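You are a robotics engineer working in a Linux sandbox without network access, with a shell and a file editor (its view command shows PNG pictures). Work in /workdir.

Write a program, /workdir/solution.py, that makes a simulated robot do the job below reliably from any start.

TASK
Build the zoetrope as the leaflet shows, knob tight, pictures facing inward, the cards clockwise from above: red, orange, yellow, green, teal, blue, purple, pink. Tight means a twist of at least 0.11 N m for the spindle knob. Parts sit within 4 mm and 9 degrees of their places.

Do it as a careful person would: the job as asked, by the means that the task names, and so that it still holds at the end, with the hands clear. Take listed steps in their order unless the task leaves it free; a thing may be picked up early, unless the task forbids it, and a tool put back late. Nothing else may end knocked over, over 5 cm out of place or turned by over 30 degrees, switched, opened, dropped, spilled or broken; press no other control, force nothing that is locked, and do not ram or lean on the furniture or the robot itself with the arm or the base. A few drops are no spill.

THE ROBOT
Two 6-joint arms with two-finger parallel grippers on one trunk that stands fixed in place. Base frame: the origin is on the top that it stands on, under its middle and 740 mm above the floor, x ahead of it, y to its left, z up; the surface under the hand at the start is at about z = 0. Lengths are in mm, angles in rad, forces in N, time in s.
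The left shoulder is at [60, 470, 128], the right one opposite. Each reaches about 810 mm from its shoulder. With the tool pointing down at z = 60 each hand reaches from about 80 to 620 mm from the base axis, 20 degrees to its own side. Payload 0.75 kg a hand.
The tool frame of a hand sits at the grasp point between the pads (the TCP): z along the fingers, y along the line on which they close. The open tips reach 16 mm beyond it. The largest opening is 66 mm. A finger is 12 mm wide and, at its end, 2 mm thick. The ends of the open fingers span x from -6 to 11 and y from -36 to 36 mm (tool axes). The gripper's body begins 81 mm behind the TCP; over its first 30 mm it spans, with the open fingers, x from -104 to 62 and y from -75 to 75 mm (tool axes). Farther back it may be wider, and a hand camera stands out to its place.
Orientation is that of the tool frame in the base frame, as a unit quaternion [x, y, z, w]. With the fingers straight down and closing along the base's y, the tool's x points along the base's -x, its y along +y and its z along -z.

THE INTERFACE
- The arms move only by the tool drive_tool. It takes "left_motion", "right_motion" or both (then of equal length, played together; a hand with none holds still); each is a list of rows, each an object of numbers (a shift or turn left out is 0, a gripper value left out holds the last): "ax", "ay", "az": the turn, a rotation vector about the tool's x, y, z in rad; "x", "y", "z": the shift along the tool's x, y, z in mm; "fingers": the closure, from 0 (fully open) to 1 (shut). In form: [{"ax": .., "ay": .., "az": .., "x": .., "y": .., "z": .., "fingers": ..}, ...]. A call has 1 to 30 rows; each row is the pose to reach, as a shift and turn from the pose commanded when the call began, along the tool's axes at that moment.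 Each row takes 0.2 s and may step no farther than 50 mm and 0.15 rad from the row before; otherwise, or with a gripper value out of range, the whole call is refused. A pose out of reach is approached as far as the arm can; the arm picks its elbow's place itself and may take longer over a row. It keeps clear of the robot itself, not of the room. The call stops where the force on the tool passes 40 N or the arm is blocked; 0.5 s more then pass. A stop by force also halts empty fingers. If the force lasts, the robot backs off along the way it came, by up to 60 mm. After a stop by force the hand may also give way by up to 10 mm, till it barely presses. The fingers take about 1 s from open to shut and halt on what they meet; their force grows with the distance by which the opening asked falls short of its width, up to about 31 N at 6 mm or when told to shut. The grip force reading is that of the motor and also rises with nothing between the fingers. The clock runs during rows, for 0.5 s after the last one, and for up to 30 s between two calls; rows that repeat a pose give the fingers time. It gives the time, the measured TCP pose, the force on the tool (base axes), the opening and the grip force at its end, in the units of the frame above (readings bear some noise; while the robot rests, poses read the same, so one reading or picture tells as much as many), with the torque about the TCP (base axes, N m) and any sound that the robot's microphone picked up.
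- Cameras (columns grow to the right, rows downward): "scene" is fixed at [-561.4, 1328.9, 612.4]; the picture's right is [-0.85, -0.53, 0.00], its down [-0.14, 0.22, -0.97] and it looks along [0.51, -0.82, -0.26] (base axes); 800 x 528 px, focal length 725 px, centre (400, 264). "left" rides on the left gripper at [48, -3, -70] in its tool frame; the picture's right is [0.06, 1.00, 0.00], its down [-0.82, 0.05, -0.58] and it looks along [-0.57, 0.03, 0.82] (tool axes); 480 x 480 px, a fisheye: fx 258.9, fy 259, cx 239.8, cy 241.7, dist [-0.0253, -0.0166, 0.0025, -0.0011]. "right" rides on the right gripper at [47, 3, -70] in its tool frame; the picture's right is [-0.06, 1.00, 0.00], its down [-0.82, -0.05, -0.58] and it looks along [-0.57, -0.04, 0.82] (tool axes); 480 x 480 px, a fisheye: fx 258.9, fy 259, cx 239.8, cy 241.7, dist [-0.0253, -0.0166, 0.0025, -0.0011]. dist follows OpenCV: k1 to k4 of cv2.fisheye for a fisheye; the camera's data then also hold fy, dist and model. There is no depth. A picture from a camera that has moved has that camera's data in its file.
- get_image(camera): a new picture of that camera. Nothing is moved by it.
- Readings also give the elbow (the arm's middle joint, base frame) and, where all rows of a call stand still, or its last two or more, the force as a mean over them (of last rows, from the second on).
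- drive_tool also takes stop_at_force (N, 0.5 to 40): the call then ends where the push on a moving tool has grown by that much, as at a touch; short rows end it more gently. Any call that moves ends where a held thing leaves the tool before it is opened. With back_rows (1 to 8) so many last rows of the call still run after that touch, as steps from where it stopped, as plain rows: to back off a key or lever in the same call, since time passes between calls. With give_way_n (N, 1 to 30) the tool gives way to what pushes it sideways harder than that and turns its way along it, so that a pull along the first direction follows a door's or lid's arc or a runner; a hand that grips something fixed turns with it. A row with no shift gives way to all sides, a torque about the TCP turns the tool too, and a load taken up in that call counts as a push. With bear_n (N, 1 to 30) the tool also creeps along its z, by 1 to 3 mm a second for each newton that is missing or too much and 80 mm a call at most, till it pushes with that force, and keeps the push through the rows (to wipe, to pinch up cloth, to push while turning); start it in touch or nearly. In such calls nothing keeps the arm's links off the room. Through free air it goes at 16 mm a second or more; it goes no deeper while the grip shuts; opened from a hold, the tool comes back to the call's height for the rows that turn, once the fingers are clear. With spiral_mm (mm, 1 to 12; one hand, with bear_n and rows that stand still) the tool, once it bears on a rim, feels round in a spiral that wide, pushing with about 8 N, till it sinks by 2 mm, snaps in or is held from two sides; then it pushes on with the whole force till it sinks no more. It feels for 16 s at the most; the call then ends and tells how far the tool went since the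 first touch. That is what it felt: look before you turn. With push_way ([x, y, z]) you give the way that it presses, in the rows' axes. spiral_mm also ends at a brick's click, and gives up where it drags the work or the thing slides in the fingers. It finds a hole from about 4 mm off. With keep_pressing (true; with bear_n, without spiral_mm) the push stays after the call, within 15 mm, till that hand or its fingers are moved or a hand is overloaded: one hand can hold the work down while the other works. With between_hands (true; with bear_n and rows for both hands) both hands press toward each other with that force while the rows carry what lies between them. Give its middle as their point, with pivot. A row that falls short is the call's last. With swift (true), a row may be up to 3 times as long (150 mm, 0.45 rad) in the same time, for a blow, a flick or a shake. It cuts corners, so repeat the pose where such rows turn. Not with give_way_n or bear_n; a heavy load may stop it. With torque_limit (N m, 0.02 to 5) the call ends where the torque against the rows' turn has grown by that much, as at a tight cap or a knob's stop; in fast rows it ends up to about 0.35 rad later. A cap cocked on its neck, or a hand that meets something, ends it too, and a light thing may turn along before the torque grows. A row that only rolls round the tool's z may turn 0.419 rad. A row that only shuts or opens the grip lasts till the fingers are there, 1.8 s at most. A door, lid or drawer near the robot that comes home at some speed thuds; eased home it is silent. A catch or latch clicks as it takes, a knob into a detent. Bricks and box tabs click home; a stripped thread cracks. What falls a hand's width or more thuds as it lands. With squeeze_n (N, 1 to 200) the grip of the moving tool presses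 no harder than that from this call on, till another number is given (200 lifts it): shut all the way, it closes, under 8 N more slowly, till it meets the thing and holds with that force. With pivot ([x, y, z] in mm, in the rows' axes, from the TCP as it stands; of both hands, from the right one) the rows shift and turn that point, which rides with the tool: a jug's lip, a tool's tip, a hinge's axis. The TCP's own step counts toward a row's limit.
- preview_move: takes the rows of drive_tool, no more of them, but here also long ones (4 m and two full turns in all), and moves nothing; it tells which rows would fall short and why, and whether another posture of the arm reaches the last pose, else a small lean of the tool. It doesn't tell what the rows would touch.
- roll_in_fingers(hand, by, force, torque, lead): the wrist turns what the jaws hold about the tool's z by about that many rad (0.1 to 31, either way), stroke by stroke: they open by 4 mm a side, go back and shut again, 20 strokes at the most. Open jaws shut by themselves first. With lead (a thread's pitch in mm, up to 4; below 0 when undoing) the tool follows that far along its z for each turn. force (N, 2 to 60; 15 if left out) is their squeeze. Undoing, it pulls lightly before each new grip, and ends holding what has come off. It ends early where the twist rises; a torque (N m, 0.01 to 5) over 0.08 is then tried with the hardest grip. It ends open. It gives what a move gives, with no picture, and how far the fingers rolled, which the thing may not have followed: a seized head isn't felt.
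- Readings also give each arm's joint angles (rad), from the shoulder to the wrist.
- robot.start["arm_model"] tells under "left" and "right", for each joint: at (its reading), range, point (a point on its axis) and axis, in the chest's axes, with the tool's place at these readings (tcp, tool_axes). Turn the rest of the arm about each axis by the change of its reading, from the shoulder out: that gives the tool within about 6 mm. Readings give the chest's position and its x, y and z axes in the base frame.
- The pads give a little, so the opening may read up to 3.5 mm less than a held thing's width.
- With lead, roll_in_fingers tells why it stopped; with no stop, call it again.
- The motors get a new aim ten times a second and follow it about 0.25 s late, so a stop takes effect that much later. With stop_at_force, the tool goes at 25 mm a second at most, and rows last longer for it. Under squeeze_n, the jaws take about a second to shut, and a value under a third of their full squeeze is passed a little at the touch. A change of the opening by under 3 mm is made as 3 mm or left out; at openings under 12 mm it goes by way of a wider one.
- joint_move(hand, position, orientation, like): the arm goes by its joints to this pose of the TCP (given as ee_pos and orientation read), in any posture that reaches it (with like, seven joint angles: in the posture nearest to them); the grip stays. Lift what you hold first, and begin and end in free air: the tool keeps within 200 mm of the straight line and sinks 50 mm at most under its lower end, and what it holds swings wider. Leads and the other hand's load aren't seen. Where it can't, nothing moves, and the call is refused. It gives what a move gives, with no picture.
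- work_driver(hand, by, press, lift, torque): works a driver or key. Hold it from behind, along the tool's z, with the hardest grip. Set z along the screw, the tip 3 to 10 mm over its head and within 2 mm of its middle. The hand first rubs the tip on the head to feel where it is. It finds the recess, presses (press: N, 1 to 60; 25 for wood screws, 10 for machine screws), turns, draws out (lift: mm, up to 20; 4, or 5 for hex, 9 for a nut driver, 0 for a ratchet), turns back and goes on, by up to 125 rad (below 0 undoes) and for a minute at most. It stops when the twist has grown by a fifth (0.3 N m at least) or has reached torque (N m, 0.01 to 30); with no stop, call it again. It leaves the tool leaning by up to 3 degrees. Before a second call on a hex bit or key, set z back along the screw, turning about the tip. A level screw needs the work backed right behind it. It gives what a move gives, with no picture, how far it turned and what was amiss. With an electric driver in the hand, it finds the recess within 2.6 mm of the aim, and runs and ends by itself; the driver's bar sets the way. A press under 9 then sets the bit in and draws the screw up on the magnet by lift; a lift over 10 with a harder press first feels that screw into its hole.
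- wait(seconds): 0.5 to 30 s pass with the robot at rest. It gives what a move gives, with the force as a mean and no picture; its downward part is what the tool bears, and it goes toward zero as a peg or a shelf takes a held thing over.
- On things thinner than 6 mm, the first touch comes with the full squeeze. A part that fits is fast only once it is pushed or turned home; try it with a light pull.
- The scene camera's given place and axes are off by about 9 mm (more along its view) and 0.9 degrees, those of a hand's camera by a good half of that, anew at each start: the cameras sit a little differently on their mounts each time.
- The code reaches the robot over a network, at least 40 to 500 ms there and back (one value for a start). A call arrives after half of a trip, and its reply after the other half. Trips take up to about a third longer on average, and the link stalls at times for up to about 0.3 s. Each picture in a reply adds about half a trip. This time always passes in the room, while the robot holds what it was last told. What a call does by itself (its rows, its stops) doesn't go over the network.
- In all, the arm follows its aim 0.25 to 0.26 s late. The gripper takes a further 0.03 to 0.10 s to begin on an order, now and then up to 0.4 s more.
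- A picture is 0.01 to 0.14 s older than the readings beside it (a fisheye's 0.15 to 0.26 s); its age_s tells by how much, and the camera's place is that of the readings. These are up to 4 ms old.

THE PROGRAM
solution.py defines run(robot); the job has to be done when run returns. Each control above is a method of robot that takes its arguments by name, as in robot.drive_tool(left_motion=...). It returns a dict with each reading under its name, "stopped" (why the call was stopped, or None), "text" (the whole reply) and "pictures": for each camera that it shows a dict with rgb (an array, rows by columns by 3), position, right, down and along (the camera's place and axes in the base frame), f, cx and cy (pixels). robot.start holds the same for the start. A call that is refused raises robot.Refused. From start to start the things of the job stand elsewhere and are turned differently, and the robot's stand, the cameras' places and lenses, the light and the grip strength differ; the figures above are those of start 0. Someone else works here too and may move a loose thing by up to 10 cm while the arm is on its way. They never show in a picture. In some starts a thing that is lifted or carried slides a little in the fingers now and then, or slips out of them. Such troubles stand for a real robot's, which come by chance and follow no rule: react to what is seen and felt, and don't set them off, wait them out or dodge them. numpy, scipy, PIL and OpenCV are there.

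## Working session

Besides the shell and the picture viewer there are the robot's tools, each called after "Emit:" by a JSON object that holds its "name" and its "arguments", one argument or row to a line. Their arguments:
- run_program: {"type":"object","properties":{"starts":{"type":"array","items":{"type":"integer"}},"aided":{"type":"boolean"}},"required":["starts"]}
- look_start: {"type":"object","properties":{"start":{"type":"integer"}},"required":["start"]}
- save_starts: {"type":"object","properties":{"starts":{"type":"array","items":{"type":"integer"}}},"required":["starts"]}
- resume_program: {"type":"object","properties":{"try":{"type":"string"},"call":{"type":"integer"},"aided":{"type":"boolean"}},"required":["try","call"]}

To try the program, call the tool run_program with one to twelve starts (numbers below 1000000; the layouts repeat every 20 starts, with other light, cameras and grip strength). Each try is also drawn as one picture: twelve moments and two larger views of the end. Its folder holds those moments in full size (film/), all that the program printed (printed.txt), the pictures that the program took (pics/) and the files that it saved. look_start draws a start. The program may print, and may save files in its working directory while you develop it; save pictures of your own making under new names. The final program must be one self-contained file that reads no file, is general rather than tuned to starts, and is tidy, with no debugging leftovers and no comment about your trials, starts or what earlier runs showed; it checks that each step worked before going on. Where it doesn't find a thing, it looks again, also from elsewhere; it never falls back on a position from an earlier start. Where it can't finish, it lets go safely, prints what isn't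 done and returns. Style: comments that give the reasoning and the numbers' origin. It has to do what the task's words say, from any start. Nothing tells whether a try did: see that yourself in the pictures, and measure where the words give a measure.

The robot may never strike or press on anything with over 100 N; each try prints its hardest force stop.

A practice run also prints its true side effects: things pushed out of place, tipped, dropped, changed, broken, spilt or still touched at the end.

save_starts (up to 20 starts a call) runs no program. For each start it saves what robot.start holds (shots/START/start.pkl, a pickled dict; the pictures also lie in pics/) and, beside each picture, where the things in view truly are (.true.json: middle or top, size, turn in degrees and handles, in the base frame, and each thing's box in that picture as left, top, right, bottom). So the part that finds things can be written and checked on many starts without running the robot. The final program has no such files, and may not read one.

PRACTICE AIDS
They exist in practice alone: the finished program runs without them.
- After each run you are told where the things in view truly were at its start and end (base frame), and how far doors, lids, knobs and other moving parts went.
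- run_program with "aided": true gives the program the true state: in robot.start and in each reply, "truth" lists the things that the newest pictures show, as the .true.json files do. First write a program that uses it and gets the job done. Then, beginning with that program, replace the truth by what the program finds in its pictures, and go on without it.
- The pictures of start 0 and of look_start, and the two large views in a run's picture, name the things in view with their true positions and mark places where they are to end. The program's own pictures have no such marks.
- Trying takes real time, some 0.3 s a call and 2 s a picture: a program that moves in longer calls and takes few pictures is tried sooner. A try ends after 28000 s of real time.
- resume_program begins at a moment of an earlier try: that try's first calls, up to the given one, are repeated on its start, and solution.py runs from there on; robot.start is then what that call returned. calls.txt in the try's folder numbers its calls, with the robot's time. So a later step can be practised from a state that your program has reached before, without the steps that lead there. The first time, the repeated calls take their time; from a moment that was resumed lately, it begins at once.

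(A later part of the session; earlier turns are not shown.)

View /workdir/v/a.png

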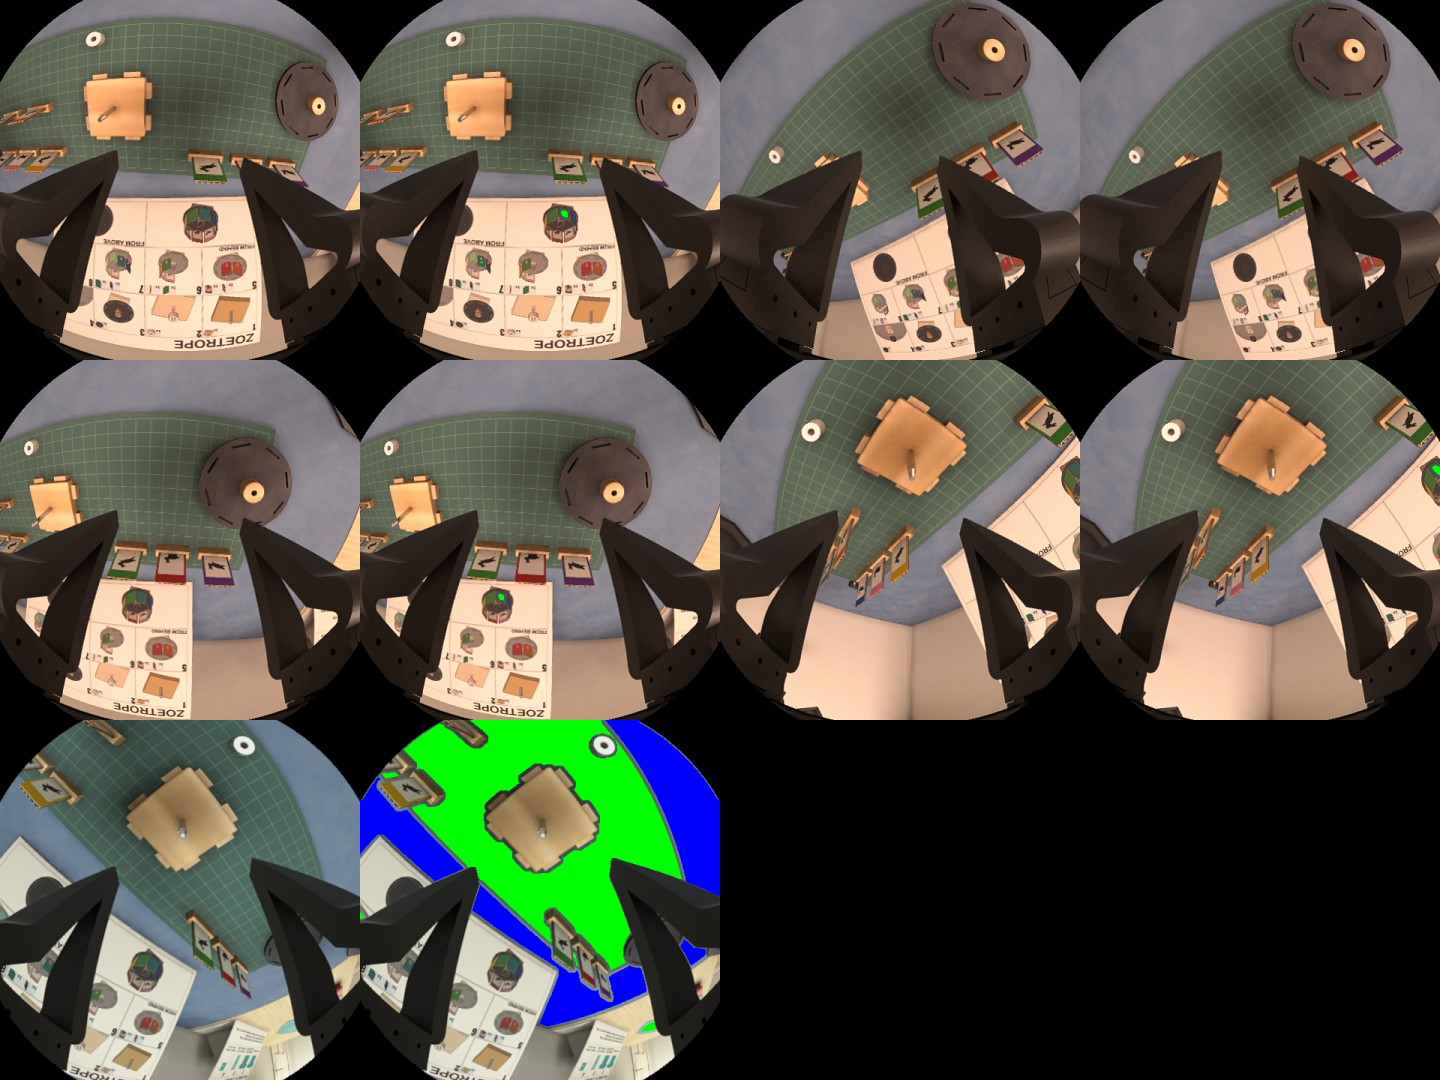

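```bash
cd /workdir && cat src/p0_head.py && cat src/p1_view.py
```

```text
"""Builds the zoetrope in the leaflet's order: collar, turntable, knob, then the eight cards.

The arms are soft and their readings are some millimetres and degrees off, so nothing is aimed by
the readings alone. Every hand picture is located on the grid of the kit board. These fixes
calibrate the arm as the job goes on, and the fingers' outline tells where the camera sits on the
hand. All places are kept in the board frame: its origin lies on the table under the board's
middle, x runs across the board away from the robot, y along it to the left, z up.
Lengths are in mm and angles in rad unless a name says otherwise.
"""
import contextlib
import copy
from collections import namedtuple

import cv2
import numpy as np
from scipy import ndimage
from scipy.spatial.transform import Rotation

DEG = np.pi / 180
UP = np.array([0.0, 0.0, 1.0])

# The kit's sizes, measured in hand pictures that were laid flat by the grid.
BOARD_HALF = np.array([130.0, 340.0])
BOARD_TOP = 7.0
PITCH = 20.0                          # of the printed grid
GRID_PHASE = np.array([0.0, 10.0])    # 12 by 33 cells: a line in the middle across, a cell along
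STAND_HALF, STAND_TOP = 44.9, 25.0
STAND_EDGE = -2.2                     # the plate's edge is rounded, so its outline shows this far below its top
SHAFT_TOP, SPINDLE_TOP = 71.0, 83.0   # an 8 mm shaft that ends in 12 mm of M6 thread
DISC_R, DISC_H = 71.9, 7.8
SLOT_R, SLOT_HALF, SLOT_GAP = 62.05, 13.15, 1.63    # half the slot's length and half its width
CARD_HALF, CARD_H, CARD_THICK, TAB_H = 22.0, 80.0, 3.0, 8.0    # the tab is the part that goes in the slot
PANEL_HALF, BAND_H = 19.25, 15.5      # the white picture, and the band of colour above it
CARD_TOP, HOLDER_TOP = 89.0, 25.0     # as a card stands in its holder

# A round part's name, radius and height, the radius of its hole, and its middle's height once built in.
Round = namedtuple("Round", "name radius height hole home")
COLLAR = Round("collar", 12.0, 16.0, 4.33, STAND_TOP + 8.0)
HUB = Round("turntable", 15.0, 30.0, 4.3, STAND_TOP + 16.0 + 15.0)
KNOB = Round("knob", 13.3, 14.0, 3.1, SHAFT_TOP + 8.0)
BRASS_R = 4.6                         # the knob's threaded insert
DISC_LEVEL = DISC_H - HUB.height / 2    # the disc's top, from the hub's middle
DISC_TOP = HUB.home + DISC_LEVEL

# Tints are the logarithms of red and of blue over green, with the board as the white balance.
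BOARD_COLOUR = np.array([73.0, 96.0, 84.0])
BOARD, TABLE, GREY, WOOD = (-0.26, -0.13), (-0.15, 0.14), (0.03, -0.06), (0.19, -0.34)
CARDS = {"red": (1.24, -0.24), "orange": (0.71, -1.34), "yellow": (0.23, -1.75), "green": (-0.67, -0.93),
         "teal": (-1.32, -0.10), "blue": (-0.54, 0.61), "purple": (0.52, 0.77), "pink": (0.51, 0.15)}


class Trouble(Exception):
    """A step did not work."""


def rot(v):
    """The matrix of a rotation vector."""
    return cv2.Rodrigues(np.asarray(v, float))[0]


def rotvec(R):
    return Rotation.from_matrix(R).as_rotvec()


def about_z(angle):
    return rot(UP * angle)


def unit(v):
    return v / (np.linalg.norm(v, axis=-1, keepdims=True) + 1e-12)


def heading(angle):
    """Level unit vectors at these angles from the board's x."""
    angle = np.asarray(angle, float)
    return np.stack([np.cos(angle), np.sin(angle), 0 * angle], -1)


def wrap(angle, period=2 * np.pi):
    return (angle + period / 2) % period - period / 2


def at_height(p, z):
    return np.array([p[0], p[1], z], float)


def hand_down(yaw, lean=0.0):
    """Tool axes with the fingers down. The camera looks toward heading(yaw); a positive lean
    swings the fingertips that way too, about the line on which the fingers close."""
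    return about_z(yaw) @ np.diag([-1.0, 1.0, -1.0]) @ rot([0, -lean, 0])


def yaw_of(R):
    """The heading of a level part's x, from its axes."""
    return np.arctan2(R[1, 0], R[0, 0])


def tilt_of(R):
    return np.arccos(min(abs(R[2, 2]), 1))


def raised(pose, by):
    return pose[0] + by * UP, pose[1]


def compose(frame, pose):
    """A pose (place, axes) that is given in a frame, taken out of that frame."""
    return frame[0] + frame[1] @ pose[0], frame[1] @ pose[1]


def within(frame, pose):
    """A pose as seen in a frame."""
    return frame[1].T @ (pose[0] - frame[0]), frame[1].T @ pose[1]


def robust_step(J, e, scale, stiffness=0.0, offset=0.0):
    """One Gauss-Newton step that ignores residuals well beyond scale. stiffness pulls each
    parameter, which now lies at offset, back to zero."""
    w = 1 / (1 + (e / scale) ** 2) ** 2
    H = J.T @ (J * w[:, None]) + np.diag(stiffness * np.ones(J.shape[1]) + 1e-9)
    return -np.linalg.solve(H, J.T @ (w * e) + stiffness * offset), H


def jacobian(f, x, step=1e-4):
    f0 = f(x)
    return f0, np.stack([(f(x + d) - f0) / step for d in np.eye(len(x)) * step], -1)


# ---------------------------------------------------------------------------------------------
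# Pictures, and where they were taken from
# ---------------------------------------------------------------------------------------------

class View:
    """A fisheye picture with the camera's axes R and place p in some frame."""

    def __init__(self, picture, R, p, balance=1.0):
        self.R, self.p = R, p
        self.rgb = np.asarray(picture["rgb"], np.float32)
        self.soft = smooth(self.rgb, 0.7)
        self.focal = np.array([picture["f"], picture["fy"]], float)
        self.centre = np.array([picture["cx"], picture["cy"]], float)
        self.dist = np.array(picture["dist"], float)
        self.tool = None        # the hand's pose when the picture was taken
        self.located = False    # whether the grid confirmed the camera's pose
        self.hidden = np.zeros(self.rgb.shape[:2], bool)
        # A camera's cast shifts all tints by up to 0.11, and nothing else lies within 0.29 of the board's.
        # Where no board shows, the balance of the camera's last picture is kept.
        blurred = smooth(self.rgb, 1.5)
        for _ in range(2):
            self.board = patches(blurred * balance, BOARD, 0.15)
            if self.board.sum() > 2000:
                balance = BOARD_COLOUR / np.median(self.soft[self.board], 0)
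        self.balance, self.tint = balance, tint_of(self.soft * balance)
        self.table = patches(blurred * balance, TABLE, 0.12)

    def _bend(self, angle):
        a2, k = angle * angle, self.dist
        return angle * (1 + a2 * (k[0] + a2 * (k[1] + a2 * (k[2] + a2 * k[3]))))

    def pixels(self, points, pose=None):
        R, p = pose or (self.R, self.p)
        local = (np.asarray(points, float) - p) @ R
        radius = np.hypot(local[..., 0], local[..., 1]) + 1e-12
        angle = np.minimum(np.arctan2(radius, local[..., 2]), 1.45)
        return local[..., :2] * (self._bend(angle) / radius)[..., None] * self.focal + self.centre

    def own_rays(self, pixels):
        """Lines of sight in the camera's own axes."""
        m = (np.asarray(pixels, float) - self.centre) / self.focal
        radius = np.hypot(m[..., 0], m[..., 1]) + 1e-12
        table = np.linspace(0, 1.45, 600)
        angle = np.interp(radius, self._bend(table), table)
        return np.concatenate([m * (np.sin(angle) / radius)[..., None], np.cos(angle)[..., None]], -1)

    def rays(self, pixels):
        return self.own_rays(pixels) @ self.R.T

    def on_level(self, pixels, z):
        d = self.rays(pixels)
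        return self.p + d * ((z - self.p[2]) / np.minimum(d[..., 2], -1e-3))[..., None]

    def sees(self, points):
        """Whether these points lie inside the lens's circle and are not behind a finger."""
        px = self.pixels(points)
        inside = (np.linalg.norm(px - self.centre, axis=-1) < 262) & (np.abs(px - 239.5) < 237).all(-1)
        index = np.clip(px.round().astype(int), 0, 479)
        return inside & ~self.hidden[index[..., 1], index[..., 0]]

    def hide(self, corners):
        """Marks what lies behind this flat polygon as hidden."""
        t = np.linspace(0, 1, 8, endpoint=False)[:, None, None]
        outline = (corners + t * (np.roll(corners, -1, 0) - corners)).transpose(1, 0, 2).reshape(-1, 3)
        mask, px = self.hidden.astype(np.uint8), [self.pixels(outline).round().astype(np.int32)]
        self.hidden = cv2.polylines(cv2.fillPoly(mask, px, 1), px, True, 1, 9) > 0

    def from_hand(self):
        """The same view in the tool frame, for what the fingers hold."""
        view = copy.copy(self)
        view.p, view.R = within(self.tool, (self.p, self.R))
        return view

    def like(self, tint, spread=0.1):
        """For each pixel, from 0 to 1, how well it matches this tint."""
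        return 1 / (1 + (((self.tint - np.float32(tint)) ** 2).sum(2) / np.float32(spread ** 2)) ** 2)

    def at(self, image, points):
        return sample(image, self.pixels(points))


def sample(image, pixels):
    """The image between its pixels, at an array of (column, row)."""
    shape = pixels.shape[:-1]
    flat = pixels.reshape(-1, 2).astype(np.float32)
    padded = np.resize(flat, (-(-len(flat) // 512), 512, 2))    # remap wants a modest 2-D map
    out = cv2.remap(image, padded[..., 0], padded[..., 1], cv2.INTER_LINEAR, borderMode=cv2.BORDER_REPLICATE)
    return out.reshape(-1, *image.shape[2:])[:len(flat)].reshape(shape + image.shape[2:])


def smooth(image, sigma):
    return cv2.GaussianBlur(image, (0, 0), sigma)


def tint_of(rgb):
    """Colours are told by the ratios of their channels, which exposure and shadows leave alone."""
    return (np.log(rgb[..., ::2] + 1) - np.log(rgb[..., 1:2] + 1)).astype(np.float32)


def patches(rgb, tint, within):
    """The areas of this tint, without their borders and without what is too dark to have one."""
    mask = (np.linalg.norm(tint_of(rgb) - np.float32(tint), axis=2) < within) & (rgb[..., 1] > 25)
    return cv2.erode(mask.astype(np.uint8), np.ones((5, 5))) > 0


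def ridge_points(level, sigma, strength, allowed):
    """Middles of thin bright lines to a fraction of a pixel, and the directions across them."""
    gx, gy, gxx, gyy, gxy = (ndimage.gaussian_filter(level, sigma, order=order)
                             for order in ((0, 1), (1, 0), (0, 2), (2, 0), (1, 1)))
    root = np.hypot((gxx - gyy) / 2, gxy)
    across, along = (gxx + gyy) / 2 - root, (gxx + gyy) / 2 + root
    angle = 0.5 * np.arctan2(2 * gxy, gxx - gyy) + np.pi / 2
    nx, ny = np.cos(angle), np.sin(angle)
    t = -(gx * nx + gy * ny) / np.minimum(across, -1e-9)
    ok = allowed & (across < -strength) & (np.abs(along) < -0.4 * across) \
        & (np.abs(t * nx) <= 0.55) & (np.abs(t * ny) <= 0.55)
    rows, cols = np.nonzero(ok)
    normals = np.c_[nx[ok], ny[ok]]
    return np.c_[cols, rows] + t[ok, None] * normals, normals


def fit_grid(view):
    """Refines the view's rough pose on the board's grid, up to whole cells. Returns the axes, the
    place and their covariance (turn, then shift), or None where too little grid shows."""
    px, normal = ridge_points(np.log(view.rgb.mean(2) + 8), 1.2, 0.008, view.board)
    if len(px) < 200:
        return None
    ray, beside = view.own_rays(px), view.own_rays(px + normal)

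    # The plane through the lens and a grid line holds one of the board's axes: that levels the view.
    planes = unit(np.cross(ray, view.own_rays(px + normal[:, ::-1] * [-1, 1])))
    R = view.R
    for scale in (0.15, 0.1, 0.07, 0.05, 0.05):
        turned = planes @ R.T
        along = (np.abs(turned[:, 1]) < np.abs(turned[:, 0])).astype(int)
        e = turned[np.arange(len(px)), along]
        R = rot(robust_step(np.cross(turned, np.eye(3)[along]), e, scale, 3.0, rotvec(R @ view.R.T))[0]) @ R
    keep = (np.abs(e) < 0.2) & ((ray @ R.T)[:, 2] < -0.35)
    if keep.sum() < 200:
        return None
    ray, beside, axis = ray[keep], beside[keep], 1 - along[keep]
    each = np.arange(len(axis))

    # The level is good to a degree only, so the height and phase are first read in small patches.
    d = ray @ R.T
    flat, height = d[:, :2] / -d[:, 2:], view.p[2] - BOARD_TOP
    heights = height + np.arange(-25.0, 25.0)
    seeds = []
    for k in np.linspace(0, len(axis) - 1, 16).astype(int):
        reach = np.linalg.norm(flat - flat[k], axis=1) * height
        waves = np.stack([np.exp(2j * np.pi / PITCH * heights[:, None]
                                 * (flat[(reach < 45) & (axis == a), a] - flat[k, a])).sum(1) for a in (0, 1)], 1)
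        j = np.abs(waves).prod(1).argmax()
        place = GRID_PHASE - np.angle(waves[j]) * PITCH / (2 * np.pi) - heights[j] * flat[k]
        seeds.append((np.abs(waves[j]).prod(), at_height(place, heights[j] + BOARD_TOP), reach))
    seeds.sort(key=lambda seed: -seed[0])

    # From a patch the fit grows outward; its residuals are pixels from the nearest grid line.
    best, level = None, R
    for _, p, reach in [(0, view.p, seeds[0][2])] + seeds[:4]:
        R = view.R if best is None else level
        for radius, scale in ((45, 2), (45, 1), (65, 1), (90, 1), (130, 1), (190, 1), (280, 1), (900, 0.7),
                              (900, 0.5), (900, 0.5)):
            d, d2 = ray @ R.T, beside @ R.T
            t = (BOARD_TOP - p[2]) / d[:, 2]
            hit = p[axis] + d[each, axis] * t
            per_pixel = np.abs(p[axis] + d2[each, axis] * (BOARD_TOP - p[2]) / d2[:, 2] - hit) + 1e-6
            slope = np.eye(3)[axis]
            slope[:, 2] = -d[each, axis] / d[:, 2]
            J = np.c_[np.cross(d * t[:, None], slope), slope] / per_pixel[:, None]
            e = wrap(hit - GRID_PHASE[axis], PITCH) / per_pixel
            step, H = robust_step(J[reach < radius], e[reach < radius], scale, np.repeat([2e3, 0.01], 3))
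            R, p = rot(step[:3]) @ R, p + step[3:]
        share = (np.abs(e) < 0.7).mean()
        if best is None or share > best[0]:
            best = (share, R, p, H, min(((np.abs(e) < 0.7) & (axis == a)).sum() for a in (0, 1)))
        if share > 0.85:
            break
    share, R, p, H, fewest = best
    if share < 0.6 or fewest < 60:
        return None
    p = at_height(view.p[:2] + wrap(p[:2] - view.p[:2], PITCH), p[2])
    return R, p, np.linalg.inv(H)    # as if each point were a pixel off: neighbours err together


def settle_cell(view, expected, spread):
    """Moves the view by whole cells to where the board's outline fits the picture: no green
    outside it, no table inside it. Where no edge shows, the expected place decides, if it is known
    well enough. Returns whether one cell is clearly the best."""
    ground = []
    for mask in (view.board, view.table):
        rows, cols = np.nonzero(mask[::3, ::3])
        px = 3.0 * np.c_[cols, rows]
        ground.append(view.on_level(px[view.rays(px)[:, 2] < -0.45], BOARD_TOP)[:, :2])
    weight = np.linalg.inv(spread + np.eye(2) * 4)
    span = np.clip(np.round(4 * np.sqrt(np.diag(spread) + 4) / PITCH), 1, 12).astype(int)
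    costs = {}
    for i in range(-span[0], span[0] + 1):
        for j in range(-span[1], span[1] + 1):
            shift = PITCH * np.array([i, j])
            wrong = (np.abs(ground[0] + shift) > BOARD_HALF + 2).any(1).sum() \
                + (np.abs(ground[1] + shift) < BOARD_HALF - 3).all(1).sum()
            off = view.p[:2] + shift - expected[:2]
            costs[i, j] = wrong + 2 * off @ weight @ off
    best, second = sorted(costs, key=costs.get)[:2]
    view.p = view.p + at_height(PITCH * np.array(best), 0)
    return costs[second] - costs[best] > 25    # samples: a strip of one cell at the picture's rim has about 30


# The outline of the +y finger in the tool frame, with y counted from its inner face at the tip:
# the two corners of the tip, the far inner edge's root, and two points on the near outer edge.
# Triangulated from hand pictures at several openings.
FINGER = np.array([[6.86, -0.07, 15.55], [-1.51, -0.10, 15.55], [-26.45, 6.94, -52.41],
                   [7.87, 1.02, 17.66], [17.91, 23.0, -32.55]])
TIP = np.array([2.7, 0.0, 15.55])    # the middle between the fingertips


def finger_outline(view, mount, width):
    """Pixels along both fingers' outlines and the directions that lead out of the fingers."""
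    pixels, normals = [], []
    for side in (1, -1):
        corners = (FINGER + [0, width / 2, 0]) * [1, side, 1]
        for a, b, t, sign in ((0, 1, np.linspace(0.15, 0.85, 8), 1), (1, 2, np.linspace(0.04, 0.92, 24), 1),
                              (3, 4, np.linspace(0.06, 0.85, 16), -1)):
            points = corners[a] + t[:, None] * (corners[b] - corners[a])
            px = view.pixels(points, mount)
            along = unit(view.pixels(points + 0.001 * (corners[b] - corners[a]), mount) - px)
            pixels.append(px)
            normals.append(along[:, ::-1] * [-1, 1] * side * sign)
    return np.vstack(pixels), np.vstack(normals)


def finger_mask(view, mount, width):
    """The part of the picture that the fingers hide."""
    mask = np.zeros(view.rgb.shape[:2], np.uint8)
    for side in (1, -1):
        corners = (FINGER + [0, width / 2, 0]) * [1, side, 1]
        t = np.linspace(0, 1, 10)[:, None]
        edge = view.pixels(np.vstack([corners[4] + t * (corners[3] - corners[4]), corners[0],
                                      corners[1] + t * (corners[2] - corners[1])]), mount)
        rim = 240 + side * 260
        edge = np.vstack([[rim, edge[0, 1] + 10], edge, [edge[-1, 0], 500], [rim, 500]])
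        cv2.fillPoly(mask, [edge.round().astype(np.int32)], 1)
    return cv2.dilate(mask, np.ones((5, 5))) > 0


def strongest_edges(level, pixels, normals, reach):
    """Along each normal, the pixel where the level rises most steeply, and that rise."""
    t = np.arange(-reach - 1, reach + 1.01, 0.5)
    profile = sample(level, pixels[:, None] + t[:, None] * normals[:, None])
    rise = profile[:, 2:] - profile[:, :-2]
    k, each = rise[:, 1:-1].argmax(1) + 1, np.arange(len(pixels))
    a, b, c = rise[each, k - 1], rise[each, k], rise[each, k + 1]
    fine = np.clip(0.5 * (a - c) / np.minimum(a - 2 * b + c, -1e-6), -1, 1)
    return pixels + (t[k + 1] + 0.5 * fine)[:, None] * normals, np.where((b >= a) & (b >= c), b, 0)


def fit_mount(shots, nominal):
    """The camera's axes and place in the tool frame, from (view, opening) pairs of the empty hand.
    The stated mount is off by some 4 mm and 6 mrad on each axis."""
    def mount(x):
        return rot(x[3:] * 1e-3) @ nominal[0], nominal[1] + x[:3]

    levels = [smooth(view.rgb.mean(2), 0.8) for view, _ in shots]
    view, width = shots[0]
    root, sideways = np.sqrt(levels[0] + 4), np.arange(-11.0, 11.1)
    tries = []
    for dx in np.arange(-12, 12.1, 1.5):
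        for dz in np.arange(-14, 14.1, 2):
            px, normal = finger_outline(view, mount(np.array([dx, 0, dz, 0, 0, 0])), width)
            slope = finger_outline(view, mount(np.array([dx, 1, dz, 0, 0, 0])), width)[0] - px
            px = px + sideways[:, None, None] * slope
            contrast = np.clip(sample(root, px + 3 * normal) - sample(root, px - 3 * normal), -2, 2).sum(1)
            tries.append((contrast.max(), dx, sideways[contrast.argmax()], dz))
    x = np.array(max(tries)[1:] + (0, 0, 0))
    for reach in (8, 5, 3, 2, 2):
        seen = []
        for (view, width), level in zip(shots, levels):
            px, normal = finger_outline(view, mount(x), width)
            edge, rise = strongest_edges(level, px, normal, reach)
            seen.append((view, width, edge, normal, rise > 4))

        def residuals(y):    # in half pixels, the scatter of an edge point
            return np.hstack([2 * ((finger_outline(v, mount(y), w)[0] - edge) * normal).sum(1)[ok]
                              for v, w, edge, normal, ok in seen])

        for _ in range(3):
            e, J = jacobian(residuals, x)
            x = x + robust_step(J, e, 1.5 * reach, np.repeat([4.0, 6.0], 3) ** -2, x)[0]
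    if (np.abs(e) < 1.5).sum() < 50 * len(shots):
        raise Trouble("the fingers' outline is not found in the hand picture")
    return mount(x)
```

```bash
cd /workdir && cat t65.py && cat t25.py && cat dev.py && ls shots | tr '\n' ' '
```

```text
from t25 import *
D=pickle.load(open('runs/048_start710/views.pkl','rb'))
print([(d['id'],d['hand'][0],d['located']) for d in D[:15]])
ims=[]
for i in (1,2,3,14,13):
    v=one(D[i]); ims.append(v.rgb)
    bl=smooth(v.rgb,1.5); t=tint_of(bl); 
    m=v.rgb.copy(); m[v.board]=(0,255,0); m[v.table]=(0,0,255); ims.append(m); print(i,v.board.sum(),v.table.sum(),v.balance, np.median(t[150:200,150:330].reshape(-1,2),0).tolist())
save(ims,'v/a.png',4,0.75)
from dev import *
from lib import *
import lib,sys,pickle
np.set_printoptions(precision=1,suppress=True,linewidth=200)
def one(d):
    v=lib.View(load(d['file']),d['R'],d['p']); v.tool=d['tool']; v.located=d['located']; v.d=d; v.hidden=lib.finger_mask(v,d['mount'],d['width']); return v
def cases(run):
    D=pickle.load(open(f'runs/{run}/views.pkl','rb')); L=open(f'runs/{run}/log.txt').read()
    o=np.r_[D[0]['truth']['zoetrope kit board']['centre'][:2],0]
    for b in L.split('CHECKPOINT '):
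        c=b.split()[0] if b.strip() else ''
        if c not in CARDS or 'insert_card' not in b: continue
        g=int(re.findall(r'line_up -> v(\d+)',b[:b.index('insert_card')])[-1]); ins=b[b.index('insert_card'):]
        top=np.array(D[g]['truth'][c+' picture card']['centre'])-o+[0,0,40]
        h=within(D[g]['tool'],(top,np.eye(3))); up=unit(h[1][:,2]*[1,0,1]); n=np.array([0,np.sign(h[1][1,0]),0]); prior=(h[0]*[1,0,1],np.c_[n,np.cross(up,n),up])
        first=ins.split('lower')[0]; ids=[int(x) for x in re.findall(r'look \w+ -> v(\d+)',first)]
        cen=np.array([within(D[i]['tool'],(np.array(D[i]['truth'][c+' picture card']['centre'])-o,np.eye(3)))[0] for i in ids])
        yield c,D,ids,prior,cen
if __name__=='__main__':
  ims=[]
  for run in ['021_start3','021_start5','022_start1','022_start2','022_start4','022_start7','022_start8']:
    for c,D,ids,prior,cen in cases(run):
        d=(cen.mean(0)-(prior[0]-40*prior[1][:,2]))@prior[1]; v=one(D[ids[0]]); f=fit_held_card(v,prior,PINCH); e=((f[0]-40*f[1][:,2])-cen.mean(0))@prior[1]
        if run[-1] in '378' or abs(d[1:]).max()>2: print(run[-1],c,D[ids[0]]['hand'][0],'true-prior(n,t,up)',d,'tilt',D[ids[0]]['truth'][c+' picture card']['tilt'],'fit-true',e)
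        if run in('022_start8','022_start7') and c in('teal','blue','green'):
            p=(cen.mean(0)+40*prior[1][:,2],prior[1]); vh=v.from_hand(); s=np.sign(within(p,(vh.p,vh.R))[0][1])
            ims.append(crop(vh,(205,70,275,330),4,marks=[p[0]+np.array([[x,y*s,z] for x in(-1.5,1.5) for y,z in((-22,0),(22,0),(22,-72),(22,-36))])@p[1].T]))
  save(ims,'v/a.png',6)
import json,numpy as np,cv2,pickle,glob,os,re
from PIL import Image
def load(f):
    f=f.replace('.png','').replace('.json','')
    d=json.load(open(f+'.json')); d={k:(np.array(v) if isinstance(v,list) else v) for k,v in d.items()}
    d['rgb']=np.array(Image.open(f+'.png').convert('RGB')); return d
def truth(i):
    t={}
    for c in ('scene','left','right'):
        for th in json.load(open(f'/workdir/shots/{i%20}/pics/000_{c}.true.json'))['things']: t[th['name']]=th
    return t
def save(ims,out,cols=3,scale=1):
    ims=[np.dstack([i]*3) if i.ndim==2 else i for i in ims]
    ims=[np.clip(i,0,255).astype(np.uint8) for i in ims]
    if scale!=1: ims=[cv2.resize(i,None,fx=scale,fy=scale,interpolation=cv2.INTER_CUBIC if scale>1 else cv2.INTER_AREA) for i in ims]
    h=max(i.shape[0] for i in ims);w=max(i.shape[1] for i in ims);rows=(len(ims)+cols-1)//cols
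    M=np.zeros((h*rows,w*min(cols,len(ims)),3),np.uint8)
    for k,i in enumerate(ims): M[(k//cols)*h:(k//cols)*h+i.shape[0],(k%cols)*w:(k%cols)*w+i.shape[1]]=i
    Image.fromarray(M).save(out)
def views(run):
    import lib
    out=[]
    for d in pickle.load(open(f'/workdir/runs/{run}/views.pkl','rb')):
        v=lib.View(load(d['file']),d['R'],d['p']); v.tool=d['tool']; v.located=d['located']; v.d=d
        v.hidden=lib.finger_mask(v,d['mount'],d['width']); out.append(v)
    return out
def gam(im,g=.65): return (255*(np.clip(im,0,255)/255)**g).astype(np.uint8)
def rectify(v,c,ex,ey,half,res,g=.6,tick=10):
    a=np.arange(-half[0],half[0],res); b=np.arange(-half[1],half[1],res)
    X=np.array(c,float)+a[None,:,None]*np.array(ex)+b[:,None,None]*np.array(ey)
    u=v.pixels(X).astype(np.float32)
    im=cv2.remap(gam(v.rgb,g),u[...,0],u[...,1],cv2.INTER_CUBIC)
    if tick:
      for k in range(-int(half[0]//tick)*tick,int(half[0]),tick):
        x=int((k+half[0])/res); cv2.line(im,(x,0),(x,8),(255,255,0)); cv2.putText(im,str(k),(x-8,20),0,.35,(255,255,0))
      for k in range(-int(half[1]//tick)*tick,int(half[1]),tick):
        x=int((k+half[1])/res); cv2.line(im,(0,x),(8,x),(255,255,0)); cv2.putText(im,str(k),(10,x+4),0,.35,(255,255,0))
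    return im
def crop(v,box=(120,40,360,280),S=2,g=.65,marks=(),label=None):
    im=cv2.resize(gam(v.rgb[box[1]:box[3],box[0]:box[2]],g),None,fx=S,fy=S,interpolation=cv2.INTER_CUBIC)
    for k,X in enumerate(marks):
        for u in v.pixels(np.reshape(X,(-1,3))): cv2.circle(im,tuple(((u-box[:2]+.5)*S).astype(int).tolist()),1,[(255,0,0),(255,255,0),(0,255,255),(255,0,255)][k%4],-1)
    cv2.putText(im,str(v.d['id'])+' '+str(v.d['tag']) if label is None else str(label),(3,14),0,.5,(255,255,0))
    return im
0 1 10 100 101 109 11 112 12 13 14 15 16 17 18 19 2 3 4 5 500 501 502 503 504 505 506 507 508 509 510 511 512 513 514 515 516 517 518 519 520 521 522 523 524 525 526 527 528 529 530 531 532 533 534 535 536 537 538 539 540 541 542 543 544 545 546 547 548 549 550 551 552 553 554 555 556 557 558 559 6 7 8 9 # NOTES (dev only)
```

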